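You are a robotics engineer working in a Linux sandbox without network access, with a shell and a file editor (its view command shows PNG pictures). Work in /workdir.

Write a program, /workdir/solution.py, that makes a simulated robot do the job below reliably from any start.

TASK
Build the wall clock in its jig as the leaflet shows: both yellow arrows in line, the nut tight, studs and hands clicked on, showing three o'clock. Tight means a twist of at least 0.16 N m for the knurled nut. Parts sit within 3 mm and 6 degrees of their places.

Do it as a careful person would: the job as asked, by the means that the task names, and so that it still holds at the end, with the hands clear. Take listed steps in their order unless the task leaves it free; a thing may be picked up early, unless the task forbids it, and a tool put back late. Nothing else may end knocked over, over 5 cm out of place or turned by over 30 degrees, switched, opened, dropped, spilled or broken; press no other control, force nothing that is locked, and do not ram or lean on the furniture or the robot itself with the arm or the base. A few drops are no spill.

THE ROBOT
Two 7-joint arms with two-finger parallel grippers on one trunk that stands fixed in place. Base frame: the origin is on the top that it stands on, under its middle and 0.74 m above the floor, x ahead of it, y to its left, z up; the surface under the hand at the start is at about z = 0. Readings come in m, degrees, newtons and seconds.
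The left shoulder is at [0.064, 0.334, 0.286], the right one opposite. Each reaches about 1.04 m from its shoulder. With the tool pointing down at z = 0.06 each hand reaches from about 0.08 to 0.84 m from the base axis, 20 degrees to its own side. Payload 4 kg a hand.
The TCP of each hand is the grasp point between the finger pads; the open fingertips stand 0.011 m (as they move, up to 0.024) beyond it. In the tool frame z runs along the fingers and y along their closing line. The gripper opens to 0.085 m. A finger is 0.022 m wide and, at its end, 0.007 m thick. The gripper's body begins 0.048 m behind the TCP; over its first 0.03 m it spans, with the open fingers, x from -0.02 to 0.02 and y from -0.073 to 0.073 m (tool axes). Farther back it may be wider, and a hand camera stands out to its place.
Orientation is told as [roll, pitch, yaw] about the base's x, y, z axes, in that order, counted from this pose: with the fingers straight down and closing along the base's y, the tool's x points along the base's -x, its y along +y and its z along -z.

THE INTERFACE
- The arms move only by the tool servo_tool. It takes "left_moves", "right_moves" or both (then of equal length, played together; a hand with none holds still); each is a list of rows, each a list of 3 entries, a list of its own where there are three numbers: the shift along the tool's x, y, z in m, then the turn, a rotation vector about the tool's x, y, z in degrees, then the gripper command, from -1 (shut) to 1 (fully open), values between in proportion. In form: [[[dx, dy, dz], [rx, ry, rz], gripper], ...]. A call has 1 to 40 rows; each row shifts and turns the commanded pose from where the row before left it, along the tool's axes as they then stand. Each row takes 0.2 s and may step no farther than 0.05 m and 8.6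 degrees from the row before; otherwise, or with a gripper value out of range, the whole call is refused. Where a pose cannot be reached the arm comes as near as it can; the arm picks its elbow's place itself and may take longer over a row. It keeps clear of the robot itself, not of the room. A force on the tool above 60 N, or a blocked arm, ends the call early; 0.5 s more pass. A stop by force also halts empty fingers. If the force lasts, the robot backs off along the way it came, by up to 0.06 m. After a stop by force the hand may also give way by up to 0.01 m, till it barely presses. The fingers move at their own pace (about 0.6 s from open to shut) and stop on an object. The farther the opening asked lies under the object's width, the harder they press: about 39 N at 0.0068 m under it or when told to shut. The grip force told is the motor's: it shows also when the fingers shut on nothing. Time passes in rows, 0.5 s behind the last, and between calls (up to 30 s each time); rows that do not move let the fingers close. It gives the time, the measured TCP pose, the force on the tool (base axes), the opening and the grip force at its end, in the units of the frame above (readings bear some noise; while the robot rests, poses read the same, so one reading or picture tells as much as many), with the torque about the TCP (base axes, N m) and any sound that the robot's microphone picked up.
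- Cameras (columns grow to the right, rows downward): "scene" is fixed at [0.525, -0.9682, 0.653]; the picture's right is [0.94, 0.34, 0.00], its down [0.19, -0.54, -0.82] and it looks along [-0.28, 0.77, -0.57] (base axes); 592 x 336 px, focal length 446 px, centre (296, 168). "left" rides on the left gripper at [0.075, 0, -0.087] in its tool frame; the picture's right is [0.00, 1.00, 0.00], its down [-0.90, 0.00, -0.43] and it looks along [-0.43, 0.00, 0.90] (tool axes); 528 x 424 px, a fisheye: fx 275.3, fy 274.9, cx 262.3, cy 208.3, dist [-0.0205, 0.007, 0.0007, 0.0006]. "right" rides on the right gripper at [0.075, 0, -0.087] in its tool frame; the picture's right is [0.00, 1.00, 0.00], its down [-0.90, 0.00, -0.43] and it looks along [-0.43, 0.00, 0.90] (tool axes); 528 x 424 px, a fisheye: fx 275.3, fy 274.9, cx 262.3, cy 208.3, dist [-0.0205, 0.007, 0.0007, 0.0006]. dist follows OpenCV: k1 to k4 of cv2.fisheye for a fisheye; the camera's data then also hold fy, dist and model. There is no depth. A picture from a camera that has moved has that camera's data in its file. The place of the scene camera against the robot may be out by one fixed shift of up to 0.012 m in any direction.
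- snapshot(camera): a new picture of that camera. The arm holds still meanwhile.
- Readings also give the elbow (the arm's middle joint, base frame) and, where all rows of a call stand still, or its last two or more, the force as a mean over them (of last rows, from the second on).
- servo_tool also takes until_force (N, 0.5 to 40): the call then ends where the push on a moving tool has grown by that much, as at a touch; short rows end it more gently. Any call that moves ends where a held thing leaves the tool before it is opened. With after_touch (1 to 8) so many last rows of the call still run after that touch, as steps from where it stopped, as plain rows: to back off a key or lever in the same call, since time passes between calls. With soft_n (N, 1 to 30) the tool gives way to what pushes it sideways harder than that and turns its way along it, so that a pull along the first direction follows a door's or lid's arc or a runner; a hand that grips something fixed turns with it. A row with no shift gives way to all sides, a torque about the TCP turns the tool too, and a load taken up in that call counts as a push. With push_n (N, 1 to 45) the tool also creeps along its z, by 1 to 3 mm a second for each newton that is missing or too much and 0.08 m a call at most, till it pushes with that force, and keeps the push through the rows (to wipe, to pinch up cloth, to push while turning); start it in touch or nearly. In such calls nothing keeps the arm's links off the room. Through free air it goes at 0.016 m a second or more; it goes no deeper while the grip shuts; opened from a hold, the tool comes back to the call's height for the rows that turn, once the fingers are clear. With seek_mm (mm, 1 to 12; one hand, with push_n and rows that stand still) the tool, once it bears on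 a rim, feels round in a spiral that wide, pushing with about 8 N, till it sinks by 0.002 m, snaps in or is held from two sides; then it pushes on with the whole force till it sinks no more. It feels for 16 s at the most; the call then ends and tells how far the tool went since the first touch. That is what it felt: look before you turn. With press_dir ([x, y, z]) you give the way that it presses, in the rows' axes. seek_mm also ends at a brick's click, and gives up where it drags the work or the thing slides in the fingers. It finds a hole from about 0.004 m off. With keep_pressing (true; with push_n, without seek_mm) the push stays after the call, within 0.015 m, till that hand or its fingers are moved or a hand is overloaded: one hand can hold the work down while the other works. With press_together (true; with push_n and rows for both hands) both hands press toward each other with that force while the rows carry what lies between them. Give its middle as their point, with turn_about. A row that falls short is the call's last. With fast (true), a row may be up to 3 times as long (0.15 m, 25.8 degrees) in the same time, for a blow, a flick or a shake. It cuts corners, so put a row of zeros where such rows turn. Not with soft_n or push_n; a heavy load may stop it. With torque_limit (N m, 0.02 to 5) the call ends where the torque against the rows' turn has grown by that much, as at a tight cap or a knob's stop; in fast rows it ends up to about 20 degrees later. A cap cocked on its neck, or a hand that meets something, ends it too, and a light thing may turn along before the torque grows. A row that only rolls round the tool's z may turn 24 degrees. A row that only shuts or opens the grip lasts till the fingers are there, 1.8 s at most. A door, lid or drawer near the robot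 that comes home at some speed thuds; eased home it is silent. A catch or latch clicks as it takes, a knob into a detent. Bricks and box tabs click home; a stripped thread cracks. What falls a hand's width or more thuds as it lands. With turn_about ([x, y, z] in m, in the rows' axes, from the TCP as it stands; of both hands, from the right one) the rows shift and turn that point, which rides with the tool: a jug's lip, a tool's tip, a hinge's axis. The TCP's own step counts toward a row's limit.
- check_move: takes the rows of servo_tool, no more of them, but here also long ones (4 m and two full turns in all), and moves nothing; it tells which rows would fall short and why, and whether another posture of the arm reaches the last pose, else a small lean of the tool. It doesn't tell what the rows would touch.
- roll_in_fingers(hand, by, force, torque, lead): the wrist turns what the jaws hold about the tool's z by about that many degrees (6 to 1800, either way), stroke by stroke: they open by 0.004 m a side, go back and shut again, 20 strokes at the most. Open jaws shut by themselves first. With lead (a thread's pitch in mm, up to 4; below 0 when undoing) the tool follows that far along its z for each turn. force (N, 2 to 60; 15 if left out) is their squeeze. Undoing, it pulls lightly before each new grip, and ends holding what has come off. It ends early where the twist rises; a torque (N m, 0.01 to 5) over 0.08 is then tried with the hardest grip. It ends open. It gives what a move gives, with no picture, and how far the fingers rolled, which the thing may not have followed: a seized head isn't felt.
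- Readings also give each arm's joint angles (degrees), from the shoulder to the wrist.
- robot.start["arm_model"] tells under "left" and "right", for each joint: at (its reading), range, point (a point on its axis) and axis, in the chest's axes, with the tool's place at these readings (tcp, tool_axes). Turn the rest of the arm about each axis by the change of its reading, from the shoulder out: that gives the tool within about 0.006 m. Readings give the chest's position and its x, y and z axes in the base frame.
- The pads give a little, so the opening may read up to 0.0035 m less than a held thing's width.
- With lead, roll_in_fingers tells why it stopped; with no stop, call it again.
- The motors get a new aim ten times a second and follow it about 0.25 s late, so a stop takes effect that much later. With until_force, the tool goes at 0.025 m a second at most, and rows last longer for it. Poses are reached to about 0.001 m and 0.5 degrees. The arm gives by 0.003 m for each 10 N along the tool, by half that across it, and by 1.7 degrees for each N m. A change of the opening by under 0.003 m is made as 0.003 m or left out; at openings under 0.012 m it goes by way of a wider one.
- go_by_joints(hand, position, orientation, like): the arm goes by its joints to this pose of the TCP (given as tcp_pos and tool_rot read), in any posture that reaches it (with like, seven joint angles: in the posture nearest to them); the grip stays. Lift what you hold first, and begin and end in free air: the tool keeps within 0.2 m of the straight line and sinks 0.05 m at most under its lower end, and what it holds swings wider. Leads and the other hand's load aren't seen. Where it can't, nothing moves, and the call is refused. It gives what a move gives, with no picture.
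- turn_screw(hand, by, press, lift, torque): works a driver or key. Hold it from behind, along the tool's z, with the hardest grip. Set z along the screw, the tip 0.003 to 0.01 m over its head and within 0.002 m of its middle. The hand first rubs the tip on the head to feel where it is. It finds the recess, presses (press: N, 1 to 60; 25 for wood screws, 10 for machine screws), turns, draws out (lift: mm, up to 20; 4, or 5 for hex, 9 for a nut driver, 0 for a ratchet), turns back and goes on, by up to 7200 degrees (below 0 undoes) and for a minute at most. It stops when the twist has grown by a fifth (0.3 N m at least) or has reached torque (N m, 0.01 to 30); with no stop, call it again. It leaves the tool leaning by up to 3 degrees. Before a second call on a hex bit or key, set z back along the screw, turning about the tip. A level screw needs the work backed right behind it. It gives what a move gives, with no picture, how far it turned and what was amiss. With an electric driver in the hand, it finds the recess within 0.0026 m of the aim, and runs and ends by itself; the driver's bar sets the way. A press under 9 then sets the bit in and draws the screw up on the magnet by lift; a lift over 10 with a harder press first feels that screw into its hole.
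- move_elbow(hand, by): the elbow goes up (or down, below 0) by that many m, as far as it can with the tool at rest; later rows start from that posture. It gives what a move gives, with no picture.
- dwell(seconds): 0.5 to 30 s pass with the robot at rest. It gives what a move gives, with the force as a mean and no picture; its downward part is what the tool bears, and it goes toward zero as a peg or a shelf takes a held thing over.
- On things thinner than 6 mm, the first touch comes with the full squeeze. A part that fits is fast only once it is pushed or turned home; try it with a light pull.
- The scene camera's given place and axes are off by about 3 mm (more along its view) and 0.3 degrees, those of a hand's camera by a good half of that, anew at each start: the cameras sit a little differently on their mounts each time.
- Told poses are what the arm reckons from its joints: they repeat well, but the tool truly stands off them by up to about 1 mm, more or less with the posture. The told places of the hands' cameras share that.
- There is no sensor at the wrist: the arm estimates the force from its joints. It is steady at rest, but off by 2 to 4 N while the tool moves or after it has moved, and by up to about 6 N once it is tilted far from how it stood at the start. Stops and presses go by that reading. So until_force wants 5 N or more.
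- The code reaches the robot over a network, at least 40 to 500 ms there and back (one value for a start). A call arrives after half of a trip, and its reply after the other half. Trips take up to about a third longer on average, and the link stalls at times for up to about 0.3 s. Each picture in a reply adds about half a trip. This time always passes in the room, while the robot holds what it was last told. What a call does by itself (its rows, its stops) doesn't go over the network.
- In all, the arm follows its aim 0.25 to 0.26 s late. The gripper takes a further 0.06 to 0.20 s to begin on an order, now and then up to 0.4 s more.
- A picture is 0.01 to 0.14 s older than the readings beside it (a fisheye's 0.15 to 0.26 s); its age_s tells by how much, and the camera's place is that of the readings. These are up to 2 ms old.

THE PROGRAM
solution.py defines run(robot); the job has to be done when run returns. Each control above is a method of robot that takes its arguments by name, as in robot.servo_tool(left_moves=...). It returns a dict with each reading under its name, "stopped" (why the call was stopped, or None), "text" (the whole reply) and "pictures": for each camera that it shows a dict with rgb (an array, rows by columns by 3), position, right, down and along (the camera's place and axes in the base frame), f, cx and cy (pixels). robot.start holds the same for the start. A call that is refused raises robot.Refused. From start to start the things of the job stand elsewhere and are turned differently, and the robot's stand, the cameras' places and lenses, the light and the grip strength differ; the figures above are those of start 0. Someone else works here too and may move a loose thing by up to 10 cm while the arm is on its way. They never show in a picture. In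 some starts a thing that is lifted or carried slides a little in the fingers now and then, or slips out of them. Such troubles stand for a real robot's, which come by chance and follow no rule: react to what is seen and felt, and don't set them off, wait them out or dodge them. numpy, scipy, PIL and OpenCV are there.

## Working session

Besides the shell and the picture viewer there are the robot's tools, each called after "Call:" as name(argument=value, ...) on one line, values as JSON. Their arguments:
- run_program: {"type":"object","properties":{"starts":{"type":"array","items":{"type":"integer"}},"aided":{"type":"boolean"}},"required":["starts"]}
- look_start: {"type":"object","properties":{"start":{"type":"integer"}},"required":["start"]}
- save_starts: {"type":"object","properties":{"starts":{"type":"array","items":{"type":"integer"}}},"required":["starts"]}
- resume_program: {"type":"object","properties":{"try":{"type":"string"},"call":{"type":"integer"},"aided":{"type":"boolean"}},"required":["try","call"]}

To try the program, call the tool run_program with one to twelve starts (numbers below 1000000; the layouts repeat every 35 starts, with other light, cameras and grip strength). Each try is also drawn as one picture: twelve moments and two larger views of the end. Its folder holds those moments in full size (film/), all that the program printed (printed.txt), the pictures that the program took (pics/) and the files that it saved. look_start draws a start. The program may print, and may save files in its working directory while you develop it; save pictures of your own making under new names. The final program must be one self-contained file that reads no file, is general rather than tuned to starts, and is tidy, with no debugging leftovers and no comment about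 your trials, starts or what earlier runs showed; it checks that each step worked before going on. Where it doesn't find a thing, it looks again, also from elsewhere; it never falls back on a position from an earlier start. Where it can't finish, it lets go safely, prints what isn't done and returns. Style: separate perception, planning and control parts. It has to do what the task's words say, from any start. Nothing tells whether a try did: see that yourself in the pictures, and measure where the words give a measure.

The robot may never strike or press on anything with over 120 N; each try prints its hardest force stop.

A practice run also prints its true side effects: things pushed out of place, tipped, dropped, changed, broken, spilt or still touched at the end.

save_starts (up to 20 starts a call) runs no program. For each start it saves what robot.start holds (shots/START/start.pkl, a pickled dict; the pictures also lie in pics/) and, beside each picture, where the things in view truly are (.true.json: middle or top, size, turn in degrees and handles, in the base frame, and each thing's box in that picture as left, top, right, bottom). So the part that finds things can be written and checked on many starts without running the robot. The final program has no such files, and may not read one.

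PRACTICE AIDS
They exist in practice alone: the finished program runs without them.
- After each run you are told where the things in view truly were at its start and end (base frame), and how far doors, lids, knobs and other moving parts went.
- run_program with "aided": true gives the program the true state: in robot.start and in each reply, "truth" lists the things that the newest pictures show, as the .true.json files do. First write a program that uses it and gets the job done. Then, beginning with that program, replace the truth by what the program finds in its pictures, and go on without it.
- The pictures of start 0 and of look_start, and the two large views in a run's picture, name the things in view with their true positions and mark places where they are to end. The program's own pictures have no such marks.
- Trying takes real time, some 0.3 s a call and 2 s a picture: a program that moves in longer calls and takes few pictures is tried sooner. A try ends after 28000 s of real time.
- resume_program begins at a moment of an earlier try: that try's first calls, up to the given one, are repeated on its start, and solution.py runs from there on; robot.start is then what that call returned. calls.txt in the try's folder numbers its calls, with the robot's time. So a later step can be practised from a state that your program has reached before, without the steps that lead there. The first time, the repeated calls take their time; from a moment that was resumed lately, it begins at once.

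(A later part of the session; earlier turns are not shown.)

```bash
cd /workdir; cat src/10_geometry.py src/20_models.py
```

```text
"""Builds the wall clock in its jig, in the order of the leaflet.

Parts of the program:
  geometry    poses and convex solids
  models      shapes of the parts, the fixtures and the robot's hand
  perception  cameras, outline fitting, finding things in pictures
  planning    arm kinematics, clearance, choice of grasps and routes
  control     moving the arms and feeling for contact
  the job     the leaflet's steps, each one checked and repeated if need be
"""
import functools
import itertools

import cv2
import numpy as np
from scipy.optimize import least_squares
from scipy.spatial.transform import Rotation

MM = 0.001
X, Y, Z = np.eye(3)


# ======================================================================================
# Geometry
# ======================================================================================

def unit(v):
    v = np.asarray(v, float)
    return v / (np.linalg.norm(v, axis=-1, keepdims=True) + 1e-12)


def wrap(degrees):
    return (degrees + 180.0) % 360.0 - 180.0


def heading(v):
    return float(np.degrees(np.arctan2(v[1], v[0])))


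def direction(degrees):
    return np.array([np.cos(np.radians(degrees)), np.sin(np.radians(degrees)), 0.0])


def angle_between(a, b):
    return float(np.degrees(np.arccos(np.clip(unit(a) @ unit(b), -1.0, 1.0))))


def turn(axis, degrees):
    return Rotation.from_rotvec(unit(axis) * degrees, degrees=True).as_matrix()


def turn_vector(rotation):
    """Rotation vector in degrees."""
    return Rotation.from_matrix(rotation).as_rotvec(degrees=True)


def shortest_turn(a, b):
    """The smallest rotation that takes direction a to direction b."""
    axis = np.cross(unit(a), unit(b))
    if np.linalg.norm(axis) < 1e-9:
        axis = np.cross(a, X if abs(unit(a)[0]) < 0.9 else Y)
    return turn(axis, angle_between(a, b))


def orthonormal(matrix):
    u, _, vt = np.linalg.svd(matrix)
    return u @ vt


class Pose:
    """A rigid placement: position p and rotation R (its columns are the axes)."""

    def __init__(self, p=(0.0, 0.0, 0.0), R=None):
        self.p = np.array(p, float)
        self.R = np.eye(3) if R is None else np.array(R, float)

    @staticmethod
    def level(p, yaw):
        return Pose(p, turn(Z, yaw))

    def __matmul__(self, other):
        return Pose(self.p + self.R @ other.p, self.R @ other.R)

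    def inverse(self):
        return Pose(-self.R.T @ self.p, self.R.T)

    def apply(self, points):
        return np.asarray(points, float) @ self.R.T + self.p

    def local(self, points):
        return (np.asarray(points, float) - self.p) @ self.R

    def shifted(self, offset):
        return Pose(self.p + offset, self.R)

    def raised(self, height):
        return self.shifted(Z * height)

    def turned(self, rotation, about=None):
        about = self.p if about is None else about
        return Pose(about + rotation @ (self.p - about), rotation @ self.R)

    def nudged(self, move):
        """Shifted by the first three numbers (m) and turned by the last three (radians)."""
        return Pose(self.p + move[:3], Rotation.from_rotvec(move[3:]).as_matrix() @ self.R)

    def toward(self, other, share):
        """The pose that lies this share of the straight way to another."""
        swing = Rotation.from_rotvec(turn_vector(other.R @ self.R.T) * share, degrees=True)
        return Pose(self.p + (other.p - self.p) * share, swing.as_matrix() @ self.R)

    def gap(self, other):
        """Distance (m) and angle (degrees) to another pose."""
        return (float(np.linalg.norm(other.p - self.p)),
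                float(np.linalg.norm(turn_vector(other.R @ self.R.T))))

    @property
    def axis(self):
        return self.R[:, 2]

    @property
    def yaw(self):
        return heading(self.R[:, 0])

    @property
    def tilt(self):
        return angle_between(self.axis, Z)


class Prism:
    """A convex polygon (anticlockwise, in mm) drawn out from height low to high (mm)."""

    def __init__(self, corners, low, high, tone=None):
        self.corners = np.array(corners, float) * MM
        self.low, self.high, self.tone = low * MM, high * MM, tone
        self.sides = np.roll(self.corners, -1, 0) - self.corners
        self.normals = unit(self.sides[:, ::-1] * [1.0, -1.0])
        self.offsets = (self.normals * self.corners).sum(1)
        self.planes = np.vstack([np.c_[self.normals, np.zeros(len(self.normals))], Z, -Z])
        self.levels = np.r_[self.offsets, self.high, -self.low]

    def vertices(self):
        return np.vstack([np.c_[self.corners, np.full(len(self.corners), z)] for z in (self.low, self.high)])

    def distance(self, points):
        """Distance of points from the surface, below zero inside."""
        side = (points[..., :2] @ self.normals.T - self.offsets).max(-1)
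        cap = np.maximum(points[..., 2] - self.high, self.low - points[..., 2])
        return np.where((side > 0) & (cap > 0), np.hypot(side, cap), np.maximum(side, cap))

    def skin(self, spacing):
        """Points about so many mm apart on the surface of the bounding box."""
        low, high = self.vertices().min(0), self.vertices().max(0)
        ticks = [np.linspace(a, b, int((b - a) / MM / spacing) + 2) for a, b in zip(low, high)]
        grid = np.stack(np.meshgrid(*ticks), -1).reshape(-1, 3)
        return grid[((grid == low) | (grid == high)).any(1)]

    def crossing(self, eye, points, grow=0.0):
        """Where the lines from the eye through the points enter and leave (the points lie at 1)."""
        room = self.levels + grow - self.planes @ eye
        rate = (points - eye) @ self.planes.T
        at = room / np.where(np.abs(rate) < 1e-12, 1e-12, rate)
        return np.where(rate < 0, at, 0.0).max(1), np.where(rate >= 0, at, np.inf).min(1)


def box(x, y, z, tone=None):
    return Prism([(x[0], y[0]), (x[1], y[0]), (x[1], y[1]), (x[0], y[1])], z[0], z[1], tone)


def circle(radius, centre=(0.0, 0.0), sides=24):
    angles = np.arange(sides) * 2 * np.pi / sides
    return np.c_[np.cos(angles), np.sin(angles)] * radius / np.cos(np.pi / sides) + centre


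def cylinder(radius, z, centre=(0.0, 0.0), tone=None, sides=24):
    return Prism(circle(radius, centre, sides), z[0], z[1], tone)


def spaced_along(starts, ends, spacing):
    """Evenly spaced points on segments: the points, their tangents and their segments' numbers."""
    counts = np.maximum(1, np.round(np.linalg.norm(ends - starts, axis=1) / spacing)).astype(int)
    owner = np.repeat(np.arange(len(starts)), counts)
    share = (np.arange(counts.sum()) - np.repeat(np.cumsum(counts) - counts, counts) + 0.5) / counts[owner]
    return starts[owner] + (ends - starts)[owner] * share[:, None], unit(ends - starts)[owner], owner


class Shape:
    """Solids and flat marks (polygon in mm, height in mm, +1 or -1 for the side it faces)."""

    def __init__(self, solids, marks=(), spacing=1.5, creases=False):
        self.solids, self.creases = list(solids), creases
        points, tangents, faces, owners = [], [], [], []

        def add(starts, ends, first, second, owner):
            spots, along, segment = spaced_along(starts, ends, spacing * MM)
            points.append(spots)
            tangents.append(along)
            faces.append(np.stack([first[segment], second[segment]], 1))
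            owners.append(np.full(len(spots), owner))

        for number, solid in enumerate(self.solids):
            count = len(solid.corners)
            bottom, top = solid.vertices().reshape(2, count, 3)
            side, up = solid.planes[:count], np.tile(Z, (count, 1))
            add(top, np.roll(top, -1, 0), up, side, number)
            add(np.roll(bottom, -1, 0), bottom, -up, side, number)
            add(top, bottom, side, np.roll(side, 1, 0), number)
        for polygon, height, facing in marks:
            ring = np.c_[polygon, np.full(len(polygon), height)][::facing] * MM
            up = np.tile(Z * facing, (len(ring), 1))
            add(ring, np.roll(ring, -1, 0), up, -up, -1)
        self.points, self.tangents = np.vstack(points), np.vstack(tangents)
        self.faces, self.owners = np.vstack(faces), np.concatenate(owners)
        self.sharp = (self.faces[:, 0] * self.faces[:, 1]).sum(1) < 0.5
        self.low, self.high = self.vertices().min(0), self.vertices().max(0)

    def vertices(self):
        return np.vstack([solid.vertices() for solid in self.solids])

    def distance(self, points):
        return np.min([solid.distance(points) for solid in self.solids], 0)

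    def hides(self, eye, points, grow=0.0):
        hidden = np.zeros(len(points), bool)
        for solid in self.solids:
            enter, leave = solid.crossing(eye, points, grow)
            hidden |= (enter < leave) & (enter < 1.0)
        return hidden

    def outline(self, eye):
        """Edge points seen from the eye, with tangents that keep the shape on their left."""
        first, second = (np.einsum("ijk,ik->ij", self.faces, eye - self.points) > 0).T
        seen = np.where(self.owners < 0, first, first != second)
        if self.creases:
            seen |= first & second & self.sharp
        index = np.flatnonzero(seen)
        points, owners = self.points[index], self.owners[index]
        keep = np.ones(len(index), bool)
        tones = np.array([solid.tone for solid in self.solids] + [None], object)[owners]
        for number, solid in enumerate(self.solids):
            enter, leave = solid.crossing(eye, points, 0.05 * MM)
            alike = (tones == solid.tone) & (solid.tone is not None)
            keep &= ~((owners != number) & (enter < leave) & ((enter < 0.997) | alike))
        index = index[keep]
        return self.points[index], self.tangents[index] * np.where(first[index], 1.0, -1.0)[:, None]


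# ======================================================================================
# Models (sizes in mm; every shape has z up and x toward its arrow, hanger or tip)
# ======================================================================================

POCKET_FLOOR = 40.0
MOVEMENT_HEIGHT = 16.0
DISC_RADIUS, DISC_THICKNESS = 90.0, 14.0
HOUR_RING = 74.0
PEG_RING = [80.1 * direction(angle)[:2] for angle in range(0, 360, 60)]
HOUR_SPOTS = {hour: HOUR_RING * direction(-30.0 * hour) for hour in range(1, 13)}
RACK_SPOTS = [(x, y) for x in (-42, 0, 42) for y in (-63, -21, 21, 63)]
WASHER_PEGS = [(-40, 52), (-40, 0), (-40, -52)]
HAND_PEGS = [(3, 39), (45, 39)]

JIG = Shape([cylinder(90, (0, 5.2), sides=48), box((-51.5, 51.5), (-51.5, 51.5), (6, POCKET_FLOOR)),
             box((51, 124), (-19.7, 19.7), (0, 38.6)),
             *[box(x, y, (POCKET_FLOOR, 47)) for x, y in [
                 ((-34, -31), (-31, 31)), ((-31, 31), (-34, -31)), ((-31, 31), (31, 34)),
                 ((31, 34), (-31, -14)), ((31, 34), (14, 31))]],
             box((-11, 11), (89, 111), (0, 3)), box((-11, 11), (-111, -89), (0, 3)),
             *[cylinder(5.75, (6, 52), spot, sides=16) for spot in PEG_RING]],
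            marks=[([(98.9, -13.8), (120.8, 0), (98.9, 13.8)], 39.3, 1),
                   ([(95.3, -18), (123.3, -18), (123.3, 18), (95.3, 18)], 39.1, 1)], spacing=3)
TRAY = Shape([box((-65, 65), (-75, 75), (0, 8)), box((-8, 58), (-2, 6), (8, 18)),
              *[cylinder(8, (8, 18), spot, sides=16) for spot in WASHER_PEGS],
              *[cylinder(4, (18, 24), spot, sides=12) for spot in WASHER_PEGS],
              *[cylinder(5, (8, 18), spot, sides=12) for spot in HAND_PEGS]], spacing=3)
RACK = Shape([box((-57, 57), (-78, 78), (0, 12))],
             marks=[(circle(3.3, spot, 12), 12, 1) for spot in RACK_SPOTS], spacing=3)
PEDESTAL = Shape([cylinder(60, (0, 50))], spacing=10)

MOVEMENT = Shape([Prism([(27.8, -26.3), (27.8, 26.3), (26.3, 27.8), (-26.3, 27.8), (-27.8, 26.3), (-27.8, -26.3),
                         (-26.3, -27.8), (26.3, -27.8)], 1.2, 15.2), box((28, 46), (-10, 10), (3, 4.5)),
                  cylinder(5, (MOVEMENT_HEIGHT, 35), sides=16), cylinder(3.1, (35, 43.5), sides=12),
                  cylinder(1.4, (43.5, 51), sides=8)])
DISC = Shape([cylinder(DISC_RADIUS, (0, DISC_THICKNESS), sides=72)], spacing=1.3,
             marks=[(circle(3.3, spot[:2], 16), DISC_THICKNESS, 1) for spot in HOUR_SPOTS.values()])
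RUBBER_WASHER = Shape([cylinder(13, (0, 2))], marks=[(circle(5.5)[::-1], 2, 1)])
STEEL_WASHER = Shape([cylinder(11.4, (0, 1.6))], marks=[(circle(5.3)[::-1], 1.6, 1)])
NUT = Shape([cylinder(11.5, (0, 7))])
GOLD_STUD = Shape([cylinder(8.7, (0, 9), tone="one"), cylinder(3, (-7, 0), tone="one", sides=12)], spacing=1)
WHITE_STUD = Shape([cylinder(6, (0, 9), tone="one"), cylinder(3, (-7, 0), tone="one", sides=12)], spacing=1)


def clock_hand(length, shoulder, half_width):
    blade = [(5, -3.1), (shoulder, -half_width), (length, 0), (shoulder, half_width), (5, 3.1)]
    return Shape([cylinder(7, (0, 7), tone="one"), Prism(blade, 0, 1.5, "one")])


HOUR_HAND = clock_hand(47, 33, 5.6)
MINUTE_HAND = clock_hand(66, 46, 4.1)

# The robot's hand, in its tool frame.
DOWN = np.diag([-1.0, 1.0, -1.0])
FULL_OPENING = 0.085
PAD_HALF_WIDTH = 0.011
MOUNT = Pose([0.075, 0, -0.0873], orthonormal(np.array([[0, 1, 0], [-0.903, 0, -0.4297], [-0.4297, 0, 0.903]]).T))
FISHEYE_FIELD = 1.02
CLEAR_EDGE = 0.15


def fingertip(opening):
    """How far the fingertips stand beyond the TCP."""
    return float(np.interp(opening / MM, [0, 12, 20, 30, 45, 60, 72, 85], [23.8, 24.1, 24.0, 23.3, 21.5, 18.8, 15.4, 10.9])) * MM


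def finger_solids(opening, inner=0.0, outer=0.0):
    """Pads and knuckles; the pads are grown toward each other and sideways by so many mm."""
    gap, tip = opening / 2 / MM, fingertip(opening) / MM
    solids = []
    for side in (-1, 1):
        for half_width, (near, far), z in [(11 + outer, (-inner, 7.5 + outer), (tip - 37.5, tip)),
                                           (16 + outer, (0, 18 + outer), (tip - 45, tip - 35)),
                                           (20 + outer, (-8, 32 + outer), (tip - 62, tip - 45))]:
            solids.append(box((-half_width, half_width), sorted([side * (gap + near), side * (gap + far)]), z))
    return solids


def palm_solids(opening, margin=0.0):
    half_span = max(66.0, opening / 2 / MM + 32)
    blocks = [((-20, 20), (-half_span, half_span), (-100, fingertip(opening) / MM - 62)),
              ((-32, 32), (-40, 40), (-100, -70)), ((-42, 42), (-43, 43), (-170, -100)),
              ((40, 102), (-22, 22), (-122, -80)), ((-62, -35), (-28, 28), (-122, -85)),
              ((40, 86), (-46, 46), (-168, -138))]
    return [box(*[(low - margin, high + margin) for low, high in block]) for block in blocks]


def hand_outline(opening):
    """What of the own hand hides things from its camera."""
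    palm = box((-22, 22), (-75, 75), (-100, fingertip(opening) / MM - 62))
    return Shape([*finger_solids(opening, 0.8, 1.0), palm], spacing=50)


def upright(points, radius):
    """A round bar between two points (m), as a shape with its pose."""
    low, high = np.array(points, float)
    length = np.linalg.norm(high - low) / MM
    return Shape([cylinder(radius, (0, length), sides=8)], spacing=500), Pose(low, shortest_turn(Z, high - low))


# What stands on the table as part of the robot's trunk: the mast and the arms' feet.
TRUNK = [(Shape([cylinder(49, (0, 42), sides=16), cylinder(28, (42, 90), sides=8),
                 box((-122, 72), (-32, 32), (88, 127))], spacing=500), Pose()),
         upright([(0.02, 0, 0.11), (-0.1, 0, 0.6)], 24),
         upright([(0.06, 0.33, 0), (0.06, 0.33, 0.2)], 52), upright([(0.06, -0.33, 0), (0.06, -0.33, 0.2)], 52)]
```

```bash
cd /workdir; cat src/30_camera.py src/70_control.py
```

```text
# ======================================================================================
# Perception: cameras and outline fitting
# ======================================================================================

class View:
    """One picture with the camera that took it (camera axes: right, down, along)."""

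    def __init__(self, picture, camera=None, tool=None, opening=None):
        axes = np.array([picture["right"], picture["down"], picture["along"]], float)
        self.camera = camera or Pose(picture["position"], orthonormal(axes.T))
        self.tool, self.opening = tool, opening
        self.focal = np.array([picture["f"], picture.get("fy", picture["f"])], float)
        self.centre = np.array([picture["cx"], picture["cy"]], float) - 0.5
        self.fisheye = np.array(picture["dist"], float) if picture.get("model") == "fisheye" else None
        self.rgb = cv2.GaussianBlur(np.asarray(picture["rgb"], np.float32) / 255.0, (0, 0), 0.6)
        self.size = np.array(self.rgb.shape[1::-1])
        self.screens = [] if tool is None else [(hand_outline(opening), tool)]

    def _stretch(self, angle):
        return 1.0 + np.polyval(np.r_[self.fisheye[::-1], 0.0], angle * angle)

    def project(self, points):
        q = self.camera.local(points)
        if self.fisheye is None:
            return q[..., :2] / np.maximum(q[..., 2:], 1e-6) * self.focal + self.centre
        off_axis = np.hypot(q[..., 0], q[..., 1]) + 1e-12
        angle = np.arctan2(off_axis, q[..., 2])
        return q[..., :2] * (angle * self._stretch(angle) / off_axis)[..., None] * self.focal + self.centre

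    def ray(self, pixels):
        m = (np.asarray(pixels, float) - self.centre) / self.focal
        if self.fisheye is None:
            return unit(np.concatenate([m, np.ones_like(m[..., :1])], -1)) @ self.camera.R.T
        angle = bent = np.hypot(m[..., 0], m[..., 1]) + 1e-12
        for _ in range(4):
            angle = bent / self._stretch(angle)
        q = np.concatenate([m * (np.sin(angle) / bent)[..., None], np.cos(angle)[..., None]], -1)
        return q @ self.camera.R.T

    def at_height(self, pixels, height):
        ray = self.ray(pixels)
        return self.camera.p + ray * ((height - self.camera.p[2]) / np.minimum(ray[..., 2], -1e-3))[..., None]

    def pixel_size(self, point):
        """Metres that one pixel covers at a point."""
        return float(np.linalg.norm(point - self.camera.p) / self.focal[0])

    def frames(self, pixels, border=4):
        inside = ((pixels > border) & (pixels < self.size - 1 - border)).all(-1)
        if self.fisheye is not None:
            inside &= np.linalg.norm((pixels - self.centre) / self.focal, axis=-1) < FISHEYE_FIELD
        return inside

    def shows(self, points, screens=()):
        """Which points lie in the picture and behind neither the own hand nor a screen."""
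        seen = self.frames(self.project(points))
        for shape, pose in [*self.screens, *screens]:
            seen &= ~shape.hides(pose.local(self.camera.p), pose.local(points))
        return seen

    def sample(self, pixels, image=None):
        spots = np.asarray(pixels, np.float32)
        image = self.rgb if image is None else image
        flat = spots.reshape(-1, 2)
        grid = np.resize(flat, ((len(flat) + 999) // 1000, 1000, 2))
        values = cv2.remap(image, grid, None, cv2.INTER_LINEAR, borderMode=cv2.BORDER_REPLICATE)
        return values.reshape(-1, *image.shape[2:])[:len(flat)].reshape(spots.shape[:-1] + image.shape[2:])


class Edges:
    """A shape's outline at a pose, matched against the colour steps of one picture."""

    def __init__(self, view, shape, pose, reach, screens=(), sign=None):
        points, tangents = shape.outline(pose.local(view.camera.p))
        points, tangents = pose.apply(points), tangents @ pose.R.T
        seen = view.shows(points, screens) if len(points) else np.zeros(0, bool)
        self.view, self.points, tangents = view, points[seen], tangents[seen]
        if not seen.any():
            self.offsets = self.strength = np.zeros(0)
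            self.gradient = np.zeros((0, 3))
            return
        self.pixels = view.project(self.points)
        motion = np.stack([view.project(self.points + axis * 1e-5) - self.pixels for axis in (X, Y, Z)], -1) / 1e-5
        along = unit(np.einsum("ijk,ik->ij", motion, tangents))
        self.normals = along[:, ::-1] * [-1.0, 1.0]
        self.gradient = np.einsum("ijk,ij->ik", motion, self.normals)
        self._search(along, reach, sign)

    def _search(self, along, reach, sign):
        steps = np.arange(-reach - 1.5, reach + 1.51, 0.5)
        spots = self.pixels[:, None] + steps[:, None] * self.normals[:, None]
        profile = sum(self.view.sample(spots + side * along[:, None]) for side in (-0.7, 0.7)) / 2
        mean = profile.mean(1, keepdims=True)
        step = (profile[:, :-4] - profile[:, 4:]) / (np.linalg.norm(mean, axis=-1, keepdims=True) + 0.12)
        shade = (step * unit(mean)).sum(-1)
        hue = np.linalg.norm(step - shade[..., None] * unit(mean), axis=-1)
        strength = np.hypot(shade, 3.0 * hue) if sign is None else np.maximum(step @ sign, 0.0)
        before, here, after = strength[:, :-2], strength[:, 1:-1], strength[:, 2:]
        places = steps[3:-3]
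        level = np.linalg.norm(profile[:, 1:-5] + profile[:, 5:-1], axis=-1) / 2 + 0.12
        merit = here / level * np.exp(-(places / reach) ** 2) * ((here >= before) & (here > after))
        pick = np.arange(len(merit)), merit.argmax(1)
        bend = np.minimum(before[pick] - 2 * here[pick] + after[pick], -1e-9)
        self.offsets = places[pick[1]] + 0.25 * np.clip((before[pick] - after[pick]) / bend, -1, 1)
        self.strength = here[pick] * (merit[pick] > 0)

    def weights(self, tolerance):
        return np.minimum(self.strength / CLEAR_EDGE, 1.0) ** 2 / (1.0 + (self.offsets / tolerance) ** 2) ** 2

    def rows(self, centre):
        """How the offsets change with a shift of the shape and a turn about the centre."""
        return np.c_[self.gradient, np.cross(self.points - centre, self.gradient)]

    def agreement(self):
        """For each point, how well a clear edge lies on it (0 to 1)."""
        return np.minimum(self.strength / CLEAR_EDGE, 1.0) * np.exp(-0.5 * (self.offsets / 0.7) ** 2)


class Fit:
    """A fitted pose, the share of its outline that the pictures bear out, and how much was seen."""

    def __init__(self, pose, score, count):
        self.pose, self.score, self.count = pose, score, count


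def fit_outline(shape, guess, views, shift=(5, 5, 0.5), swing=(0.1, 0.1, 10), axes=None,
                reaches=(5, 3, 2, 1.5, 1.5), screens=(), sign=None):
    """Moves a shape from a guess until its outline lies on the pictures' edges.

    shift (mm) and swing (degrees) tell how far the guess may be off along and about the axes.
    """
    axes = np.eye(3) if axes is None else axes
    prior = np.zeros((6, 6))
    prior[:3, :3] = axes @ np.diag((np.array(shift, float) * MM) ** -2) @ axes.T
    prior[3:, 3:] = axes @ np.diag(np.radians(swing) ** -2) @ axes.T
    pose = guess
    for reach in reaches:
        drift = np.r_[pose.p - guess.p, np.radians(turn_vector(pose.R @ guess.R.T))]
        normal, pull = prior.copy(), -prior @ drift
        for view in views:
            edges = Edges(view, shape, pose, reach, screens, sign)
            rows, weights = edges.rows(pose.p), edges.weights(0.6 * reach)
            normal += rows.T @ (rows * weights[:, None])
            pull += rows.T @ (weights * edges.offsets)
        pose = pose.nudged(np.linalg.solve(normal, pull))
    agreement = np.concatenate([Edges(view, shape, pose, 1.5, screens, sign).agreement() for view in views])
    return Fit(pose, float(agreement.mean()) if len(agreement) else 0.0, len(agreement))


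def fit_mount(views, shape, pose):
    """The camera's true place on the hand, from pictures of a fixture at several turns of the wrist."""
    mount = views[0].tool.inverse() @ views[0].camera
    spread = np.r_[[2 * MM] * 3, np.radians([0.2] * 3), 0.02, 0.02, 0.01 * MM, 1e-5, 1e-5, 0.1]
    drift = np.zeros(12)
    for reach in (6, 4, 3, 2, 1.5, 1.5, 1.5):
        normal = np.diag(spread ** -2)
        pull = -normal @ drift
        for view in views:
            edges = Edges(view, shape, pose, reach)
            rows = np.c_[-edges.rows(view.camera.p) @ np.kron(np.eye(2), view.tool.R), edges.rows(pose.p)]
            weights = edges.weights(0.6 * reach) * 0.3
            normal += rows.T @ (rows * weights[:, None])
            pull += rows.T @ (weights * edges.offsets)
        move = np.linalg.solve(normal, pull)
        drift += move
        mount, pose = mount.nudged(move[:6]), pose.nudged(move[6:])
        for view in views:
            view.camera = view.tool @ mount
    return mount, pose


# ======================================================================================
# Control
# ======================================================================================

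class Setback(Exception):
    """A step didn't work out and may be tried again."""


class Rig:
    """The link to the robot, with its newest readings."""

    def __init__(self, robot):
        self.robot, self.readings = robot, dict(robot.start)

    def call(self, control, **arguments):
        try:
            reply = getattr(self.robot, control)(**arguments)
        except self.robot.Refused as refusal:
            raise Setback(f"{control} was refused: {refusal}") from None
        self.readings.update(reply)
        return reply


class Arm:
    """One arm with its gripper and camera."""

    MAX_ROWS = 40
    TOUCH = 6.0

    def __init__(self, rig, hand):
        self.rig, self.hand = rig, hand
        self.chain = Chain(rig.readings, hand)
        self.grip = FULL_OPENING
        picture = View(rig.readings["pictures"][hand])
        self.mount = self.pose.inverse() @ picture.camera

    def _reading(self, name):
        return np.array(self.rig.readings[f"{self.hand}_{name}"], float)

    @property
    def pose(self):
        angles = Rotation.from_euler("xyz", self._reading("tool_rot"), degrees=True)
        return Pose(self._reading("tcp_pos"), angles.as_matrix() @ DOWN)

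    @property
    def joints(self):
        return self._reading("joint angles")

    @property
    def opening(self):
        return float(self._reading("width"))

    @property
    def force(self):
        return self._reading("wrist_force")

    def look(self):
        picture = self.rig.call("snapshot", camera=self.hand)["pictures"][self.hand]
        return View(picture, self.pose @ self.mount, self.pose, self.opening)

    def still(self, count=1):
        return [[[0.0] * 3, [0.0] * 3, float(np.clip(2 * self.grip / FULL_OPENING - 1, -1, 1))]] * count

    def rows(self, start, goal, count):
        """Rows for a straight move in so many equal steps."""
        swing = turn_vector(start.R.T @ goal.R) / count
        return [[(start.toward(goal, i / count).R.T @ (goal.p - start.p) / count).tolist(), swing.tolist(),
                 self.still()[0][2]] for i in range(count)]

    def rows_through(self, goals, step):
        rows, here = [], self.pose
        for goal in goals:
            distance, angle = here.gap(goal)
            if distance > 0.05 * MM or angle > 0.05:
                rows += self.still(1 if rows else 0) + self.rows(here, goal, int(max(distance / step, angle / 8.0)) + 1)
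                here = goal
        return rows

    def play(self, rows, **options):
        """Sends rows; tells why the arm was stopped, if it was."""
        for first in range(0, len(rows), self.MAX_ROWS):
            moves = {f"{self.hand}_moves": rows[first:first + self.MAX_ROWS]}
            stopped = self.rig.call("servo_tool", **moves, **options)["stopped"]
            if stopped:
                return stopped
        return None

    def glide(self, *goals, step=0.035):
        """Moves straight through free air."""
        stopped = self.play(self.rows_through(goals, step))
        if stopped or self.pose.gap(goals[-1])[0] > 5 * MM:
            raise Setback(f"the {self.hand} arm didn't get through: {stopped or 'out of reach'}")

    def feel(self, goal, force=TOUCH, step=0.003):
        """Moves slowly toward a goal; tells whether the tool met something on the way."""
        return self.play(self.rows_through([goal], step), until_force=force) is not None

    def swing(self, joints):
        """Goes to a posture by the joints."""
        goal = self.chain.forward(joints)[0]
        angles = Rotation.from_matrix(goal.R @ DOWN).as_euler("xyz", degrees=True)
        stopped = self.rig.call("go_by_joints", hand=self.hand, position=goal.p.tolist(),
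                                orientation=angles.tolist(), like=joints.tolist())["stopped"]
        if stopped:
            raise Setback(f"the {self.hand} arm didn't get through: {stopped}")

    def follow(self, legs):
        """Goes along a route of poses and postures."""
        for straight, group in itertools.groupby(legs, lambda leg: isinstance(leg, Pose)):
            if not straight:
                for joints in group:
                    self.swing(joints)
                continue
            goals = [goal for goal in group]
            if any(self.pose.gap(goal)[0] > 2.5 * MM or self.pose.gap(goal)[1] > 1.5 for goal in goals):
                self.glide(*goals)

    def set_grip(self, opening):
        self.grip = opening
        self.play(self.still())
```

```bash
cd /workdir; cat src/60_kinematics.py exp/lab.py
```

```text
# ======================================================================================
# Planning: kinematics, clearance and routes
# ======================================================================================

JOINT_MARGIN = 3.0
CRUISE_HEIGHTS = (0.15, 0.25, 0.36)


class Chain:
    """The joints of one arm (degrees), from the shoulder to the wrist."""

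    def __init__(self, start, hand):
        model = start["arm_model"][hand]
        chest = Pose(start["chest position"], orthonormal(np.array(start["chest axes"], float).T))
        self.limits = np.array(model["range"], float)
        self._anchor(chest @ Pose(model["tcp"], orthonormal(np.array(model["tool_axes"], float).T)),
                     chest.apply(model["point"]), unit(np.array(model["axis"], float) @ chest.R.T))
        self._anchor(*self.forward(-np.array(model["at"], float)))
        self.shoulder = np.r_[self.points[0, :2], self.points[1, 2]]
        self.upper, self.lower = np.diff(self.points[1::2, 2])
        self.wrist_to_tool = self.tool.p[2] - self.points[5, 2]
        self.senses = np.sign(self.axes.sum(1))

    def _anchor(self, tool, points, axes):
        self.tool, self.points, self.axes = tool, points, axes
        self.spin = np.cross(np.eye(3)[None], axes[:, None])
        self.spin_twice = self.spin @ self.spin

    def forward(self, joints):
        """The tool's pose, a point on each joint's axis, and these axes."""
        angles = np.radians(joints)[:, None, None]
        steps = np.eye(3) + np.sin(angles) * self.spin + (1 - np.cos(angles)) * self.spin_twice
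        rotation, shift = np.eye(3), np.zeros(3)
        points, axes = np.empty((7, 3)), np.empty((7, 3))
        for i, step in enumerate(steps):
            points[i], axes[i] = rotation @ self.points[i] + shift, rotation @ self.axes[i]
            rotation = rotation @ step
            shift = points[i] - rotation @ self.points[i]
        return Pose(shift, rotation) @ self.tool, points, axes

    def margin(self, joints):
        return float(np.minimum(joints - self.limits[:, 0], self.limits[:, 1] - joints).min())

    def track(self, joints, goal):
        """The joints that reach a near goal with the least motion, as the arm does it; else None."""
        for _ in range(12):
            tool, points, axes = self.forward(joints)
            swing = goal.R @ tool.R.T
            error = np.r_[goal.p - tool.p, 0.15 * (swing - swing.T)[(2, 0, 1), (1, 2, 0)]]
            if np.linalg.norm(error) < 0.3 * MM:
                return joints if self.margin(joints) >= JOINT_MARGIN else None
            jacobian = np.vstack([np.cross(axes, tool.p - points).T, 0.3 * axes.T])
            step = np.degrees(jacobian.T @ np.linalg.solve(jacobian @ jacobian.T + 1e-5 * np.eye(6), error))
            joints = joints + step * min(1.0, 15.0 / np.abs(step).max())
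        return None

    def follow(self, joints, goals):
        """The postures along straight tool moves through the goals; None if the arm can't follow."""
        trail, here = [], self.forward(joints)[0]
        for goal in goals:
            distance, angle = here.gap(goal)
            count = int(max(distance / 0.025, angle / 10.0)) + 1
            for share in np.arange(1, count + 1) / count:
                before, joints = joints, self.track(joints, here.toward(goal, share))
                if joints is None or np.abs(joints - before).max() > 25.0:
                    return None
                trail.append(joints)
            here = goal
        return trail

    def _rough_postures(self, goal, swivel):
        reach = goal.p - goal.axis * self.wrist_to_tool - self.shoulder
        cosine = (reach @ reach - self.upper ** 2 - self.lower ** 2) / (2 * self.upper * self.lower)
        if abs(cosine) >= 1.0:
            return
        elbow = np.degrees(np.arccos(cosine))
        folded = turn(Z, swivel) @ (self.upper * Z + self.lower * turn(Y, elbow) @ Z)
        ahead = reach[0] ** 2 + reach[1] ** 2 - folded[1] ** 2
        if ahead <= 0.0:
            return
        lean = np.degrees(np.arctan2(np.sqrt(ahead), reach[2]) - np.arctan2(folded[0], folded[2]))
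        base = wrap(heading(reach) - heading([np.sqrt(ahead), folded[1]]))
        forearm = turn(Z, base) @ turn(Y, lean) @ turn(Z, swivel) @ turn(Y, elbow)
        wrist = forearm.T @ goal.R @ self.tool.R.T
        bend = angle_between(wrist[:, 2], Z)
        for sense in (1.0, -1.0):
            roll = heading(sense * wrist[:, 2])
            spin = heading((turn(Y, -sense * bend) @ turn(Z, -roll) @ wrist)[:, 0])
            yield np.array([base, lean, swivel, elbow, roll, sense * bend, spin]) * self.senses

    def strain(self, joints):
        """How awkward a posture is: twisted limbs and joints near their stops."""
        room = np.minimum(joints - self.limits[:, 0], self.limits[:, 1] - joints)
        return float((joints[2] / 60) ** 2 + (joints[4] / 130) ** 2 + (np.maximum(0.0, 1 - room / 20) ** 2).sum() * 2)

    def postures(self, goal, swivels=(0, 25, -25, 50, -50, 75, -75)):
        """Postures that put the tool at the goal, the easiest first."""
        rough = [joints for swivel in swivels for joints in self._rough_postures(goal, swivel)
                 if self.margin(joints) > 0.0]
        for joints in sorted(rough, key=self.strain):
            exact = self.track(joints, goal)
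            if exact is not None:
                yield exact

    def limbs(self, joints):
        """The tool's pose and points along the middle of the arm's links."""
        tool, points, _ = self.forward(joints)
        corners = np.array([points[1], points[3], points[5], tool.p - tool.axis * 0.19])
        shares = np.linspace(0.0, 1.0, 9)[1:, None, None]
        return tool, (corners[:-1] + (corners[1:] - corners[:-1]) * shares).reshape(-1, 3)

    def bodies(self, joints):
        """The arm as an obstacle."""
        tool, points, _ = self.forward(joints)
        corners = [points[1], points[3], points[5], tool.p - tool.axis * 0.15]
        return [*(upright(pair, 65) for pair in zip(corners, corners[1:])), (hand_bulk(), tool)]


@functools.lru_cache(maxsize=None)
def hand_bulk():
    return Shape(finger_solids(FULL_OPENING, 42, 10) + palm_solids(FULL_OPENING, 15), spacing=500)


@functools.lru_cache(maxsize=None)
def _hand_probes(opening_mm, margin):
    opening = opening_mm * MM
    fingers = [solid.skin(4 if solid.high > 0 else 9) for solid in finger_solids(opening, 0.0, margin)]
    return np.vstack(fingers + [solid.skin(16) for solid in palm_solids(opening, margin + 3)])


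def hand_probes(opening, margin):
    """Points on the hand's surface (tool frame), grown sideways by a margin in mm."""
    return _hand_probes(round(opening / MM), margin)


def touches(points, bodies, radius=0.0):
    """Whether any point comes within the radius of any body (shape, pose)."""
    middle = points.mean(0)
    spread = np.linalg.norm(points - middle, axis=1).max() + radius
    for shape, pose in bodies:
        centre = pose.local(middle)
        if (centre < shape.low - spread).any() or (centre > shape.high + spread).any():
            continue
        local = pose.local(points)
        near = local[((local > shape.low - radius) & (local < shape.high + radius)).all(1)]
        if len(near) and shape.distance(near).min() < radius:
            return True
    return False


class Mover:
    """An arm with its hand and load among obstacles."""

    LINK_RADIUS = 0.058
    TRAVEL_MARGIN = 0.008

    def __init__(self, chain, bodies, probes):
        self.chain, self.bodies, self.probes = chain, bodies, probes

    def hand_fits(self, tool, margin=0.0):
        return not touches(tool.apply(self.probes), self.bodies, margin)

    def links_fit(self, joints):
        return not touches(self.chain.limbs(joints)[1], self.bodies, self.LINK_RADIUS)

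    def fits(self, joints):
        return self.links_fit(joints) and self.hand_fits(self.chain.forward(joints)[0], self.TRAVEL_MARGIN)

    def can_go_on(self, joints, onward):
        trail = self.chain.follow(joints, onward)
        return trail is not None and all(self.links_fit(posture) for posture in [joints, *trail[-1:]])

    def posture_for(self, goal, onward=()):
        """A free posture at the goal from which the tool can move on through further poses."""
        for joints in itertools.islice(self.chain.postures(goal), 6):
            if self.can_go_on(joints, onward):
                return joints
        return None

    def _sweep(self, joints, target):
        """The legs and postures of a move by joints, cut up so that the tool keeps near its line."""
        count = int(np.abs(target - joints).max() / 5.0) + 2
        trail = list(np.linspace(joints, target, count + 1))
        places = np.array([self.chain.forward(posture)[0].p for posture in trail])
        stray = np.linalg.norm(places - np.linspace(places[0], places[-1], len(places)), axis=1).max()
        if stray < 0.15 and places[:, 2].min() > min(places[0, 2], places[-1, 2]) - 0.035:
            return [target], trail[1:]
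        (first_legs, first), (last_legs, last) = (self._sweep(*ends) for ends in (
            (joints, trail[count // 2]), (trail[count // 2], target)))
        return first_legs + last_legs, first + last

    def _trace(self, joints, stops):
        """Checks a way through poses (straight moves) and postures (moves by joints)."""
        legs, trail = [], [joints]
        for stop in stops:
            if isinstance(stop, Pose):
                new_legs, part = [stop], self.chain.follow(trail[-1], [stop])
            else:
                new_legs, part = self._sweep(trail[-1], stop)
            if part is None:
                return None, None
            legs, trail = legs + new_legs, trail + part
        return legs, trail[1:]

    def route(self, joints, goal, posture, onward=()):
        """Legs (poses for straight moves, postures for moves by joints) to the goal, or None."""
        here = self.chain.forward(joints)[0]

        def above(pose, height):
            return pose.raised(max(0.0, height - pose.p[2]))

        def ways():
            for height in (0.0, *CRUISE_HEIGHTS[:2]):
                yield [above(here, height), above(goal, height), goal]
            for via in ([], [self.chain.rest]):
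                for height in (0.0, *CRUISE_HEIGHTS):
                    climb = self.chain.follow(posture, [above(goal, height)])
                    if climb is not None:
                        yield [above(here, height), *via, climb[-1], goal]

        for stops in ways():
            legs, trail = self._trace(joints, stops)
            if (trail and self.chain.strain(trail[-1]) < self.chain.strain(posture) + 0.5
                    and self.can_go_on(trail[-1], onward) and all(self.fits(step) for step in trail[1:])):
                return legs
        return None
import pickle, time, os
np.set_printoptions(suppress=True, linewidth=200, precision=2)
LOG = open('log.txt', 'w')
def say(*a):
    print(*a, file=LOG); LOG.flush()
class Rec:
    def __init__(s, robot, st):
        s.r = robot; s.Refused = robot.Refused; s.n = 0
        s.start = dict(robot.start)
        if 'arm_model' not in s.start or robot.start['time_s'] > 0:
            base = pickle.load(open(f'/workdir/shots/{st}/start.pkl', 'rb'))
            s.base = base
        else: s.base = s.start
    def __getattr__(s, name):
        def f(**kw):
            t = time.time(); rep = getattr(s.r, name)(**kw); s.n += 1
            hands = [h for h in ('left', 'right') if h + '_moves' in kw or kw.get('hand') == h]
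            opt = {k: v for k, v in kw.items() if 'moves' not in k and k not in ('position', 'orientation', 'like', 'hand')}
            say(f"  #{s.n} {name} {opt} t={rep.get('time_s')}", *[f"{h[0]} n={len(kw.get(h+'_moves',[]))} p={np.array(rep[h+'_tcp_pos'])*1000} r={rep[h+'_tool_rot']} F={rep[h+'_wrist_force']} M={rep[h+'_moment']} w={rep[h+'_width']} g={rep[h+'_gripper_force']} q={np.round(rep[h+'_joint angles']).astype(int)}" for h in hands], rep['stopped'] or '')
            extra = [l for l in rep['text'].split('\n') if not l.startswith(('left_', 'right_', 'time_s', 'chest'))]
            if name != 'snapshot' and extra: say('     TEXT', ' | '.join(extra)[:600])
            return rep
        return f
def tool_at(p, yaw, lean=0.0):
    """camera side toward yaw; lean>0: fingers point toward the camera side"""
    R = turn(Z, yaw + 180) @ DOWN
    return Pose(p, R @ turn(Y, lean))
class Lab:
    def __init__(s, robot, st=0, jig=None):
        s.rec = Rec(robot, st); s.rig = Rig(s.rec)
        now = dict(s.rig.readings); s.rig.readings.update(s.rec.base)
        s.L, s.R = Arm(s.rig, 'left'), Arm(s.rig, 'right'); s.rig.readings.update(now)
        if 0: s.R.mount = Pose(MOUNT.p + np.array([-0.72, -0.41, -0.6]) * MM, MOUNT.R @ turn([0.27, -0.146, -0.04], 0.31).T)
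        for a in (s.L, s.R): a.chain.rest = np.array([0, -8, 0, 62, 0, 105, 150.0 * (1 if a is s.L else -1)])
        s.jig = jig or Pose.level([0.3245, -0.128, 0], 45)
        J = s.jig
        leaf = Pose(J.apply([0.183, 0.033, 0]), J.R @ turn(Y, 30))
        s.fix = {'table': (Shape([box((-2000, 2000), (-2000, 2000), (-100, 0))], spacing=5000), Pose()),
                 'walls': (Shape([box((420, 600), (-2000, 2000), (0, 2000)), box((-2000, 2000), (770, 900), (0, 2000))], spacing=5000), J),
                 'leaf': (Shape([box((-8, 60), (-215, 215), (0, 320))], spacing=5000), leaf),
                 'jig': (JIG, J), 'tray': (TRAY, J @ Pose([-0.0609, -0.1974, 0])), 'rack': (RACK, J @ Pose([0.0758, -0.1872, 0])),
                 'ped': (PEDESTAL, J @ Pose([0.059, 0.2153, 0]))}
        s.n = 0
    def mover(s, arm, held=None, margin=2):
        other = s.L if arm is s.R else s.R
        probes = hand_probes(arm.opening, margin)
        if held is not None: probes = np.vstack([probes, held])
        return Mover(arm.chain, [*s.fix.values(), *TRUNK, *other.chain.bodies(other.joints)], probes)
    def go(s, arm, goal, onward=(), held=None):
        t = time.time(); m = s.mover(arm, held); q = m.posture_for(goal, onward)
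        if q is None: raise Setback('no posture')
        legs = m.route(arm.joints, goal, q, onward)
        if legs is None: raise Setback('no route')
        say('go', arm.hand, goal.p * 1000, ''.join('L' if isinstance(l, Pose) else 'J' for l in legs), 'plan %.2f' % (time.time() - t))
        arm.follow(legs)
    def look(s, arm, name):
        v = arm.look(); pic = s.rig.readings['pictures'][arm.hand]
        pickle.dump(dict(pic=pic, tool=(v.tool.p, v.tool.R), cam=(v.camera.p, v.camera.R), opening=v.opening), open(name + '.pkl', 'wb'))
        return v
    def fit(s, name, shape, guess, views, **kw):
        f = fit_outline(shape, guess, views, **kw)
        say('fit', name, f.pose.p * 1000, 'moved', (f.pose.p - guess.p) * 1000, 'yaw %.1f tilt %.1f score %.2f n %d' % (f.pose.yaw, f.pose.tilt, f.score, f.count))
        return f.pose
    def settle(s, arm, goal, tol=0.25):
        for _ in range(3):
            if arm.pose.gap(goal)[0] < tol * MM: break
            arm.glide(goal)
    def park(s, arm):
        q = arm.chain.rest.copy(); q[6] = np.clip(arm.joints[6], -150, 150)
        m = s.mover(arm)
        for h in (0, 0.2, 0.3):
            legs, trail = m._trace(arm.joints, [arm.pose.raised(max(0, h - arm.pose.p[2])), q])
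            if trail and all(m.fits(x) for x in trail[1:]): return arm.follow(legs)
        raise Setback('cannot park')
    def calibrate(s, A):
        s.park(s.L if A is s.R else s.R)
        g = tool_at(s.jig.p + Z * 0.13, heading(s.jig.p - A.chain.shoulder)); q = next(A.chain.postures(g)); vs = []
        for i, q7 in enumerate(np.array([-110, 0, 110]) * np.sign(-A.joints[6])):
            q[6] = q7
            if i == 0: s.go(A, A.chain.forward(q)[0])
            else: A.swing(q)
            vs.append(s.look(A, f'{A.hand}_cal{i}'))
        A.mount, A.jig = fit_mount(vs, JIG, s.jig); say('mount', A.mount.p * 1000, 'jig', A.jig.p * 1000, A.jig.yaw)
    def save(s, name, **more):
        P = lambda v: (v.p, v.R)
        pickle.dump(dict(L=P(s.L.mount), R=P(s.R.mount), Lj=P(s.L.jig), Rj=P(s.R.jig), grips=(s.L.grip, s.R.grip), more={k: P(v) for k, v in more.items()}), open(name + '.state', 'wb'))
        say('CHECKPOINT', name, 'call', s.rec.n)
    def restore(s, path):
        d = pickle.load(open('/workdir/runs/' + path + '.state', 'rb'))
        s.L.mount, s.R.mount, s.L.jig, s.R.jig = (Pose(*d[k]) for k in ('L', 'R', 'Lj', 'Rj')); s.L.grip, s.R.grip = d['grips']
        return {k: Pose(*v) for k, v in d['more'].items()}
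    def pick(s, A, name, shape, guess, yaw, tip_z, width, open_by=0.012, squeeze=0.01):
        """vertical grasp; tip_z = fingertip height in the part's frame"""
        at = lambda pose: tool_at(pose.p + Z * (tip_z + fingertip(width)), yaw(pose) if callable(yaw) else yaw)
        s.go(A, at(guess).raised(0.055)); A.set_grip(min(FULL_OPENING, width + open_by + 0.01)); v = s.look(A, name + '_seen')
        pose = s.fit(name, shape, guess, [v], reaches=(8, 5, 3, 2, 1.5, 1.5))
        A.set_grip(width + open_by); A.glide(at(pose).raised(0.015)); A.feel(at(pose), 8); A.set_grip(max(0, width - squeeze))
        grasp = A.pose.inverse() @ pose; grasp.p[1] = 0
        A.glide(A.pose.raised(0.06))
        return grasp
    def inhand(s, A, name, shape, grasp, v):
        held = s.fit(name + ' held', shape, A.pose @ grasp, [v], shift=(2, 0.5, 0.1), swing=(0.5, 0.5, 2), axes=A.pose.R, reaches=(4, 3, 2, 1.5, 1.5))
        return A.pose.inverse() @ held
    def both(s, start, goal, GL, GR, step=0.012, **kw):
        d, a = start.gap(goal); n = int(max(d / step, a / 3)) + 1
        path = [start.toward(goal, i / n) for i in range(n + 1)]
        rows = {f'{A.hand}_moves': [A.rows(p @ G, q @ G, 1)[0] for p, q in zip(path, path[1:])] for A, G in ((s.L, GL), (s.R, GR))}
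        return s.rig.call('servo_tool', **rows, **kw)['stopped']
```

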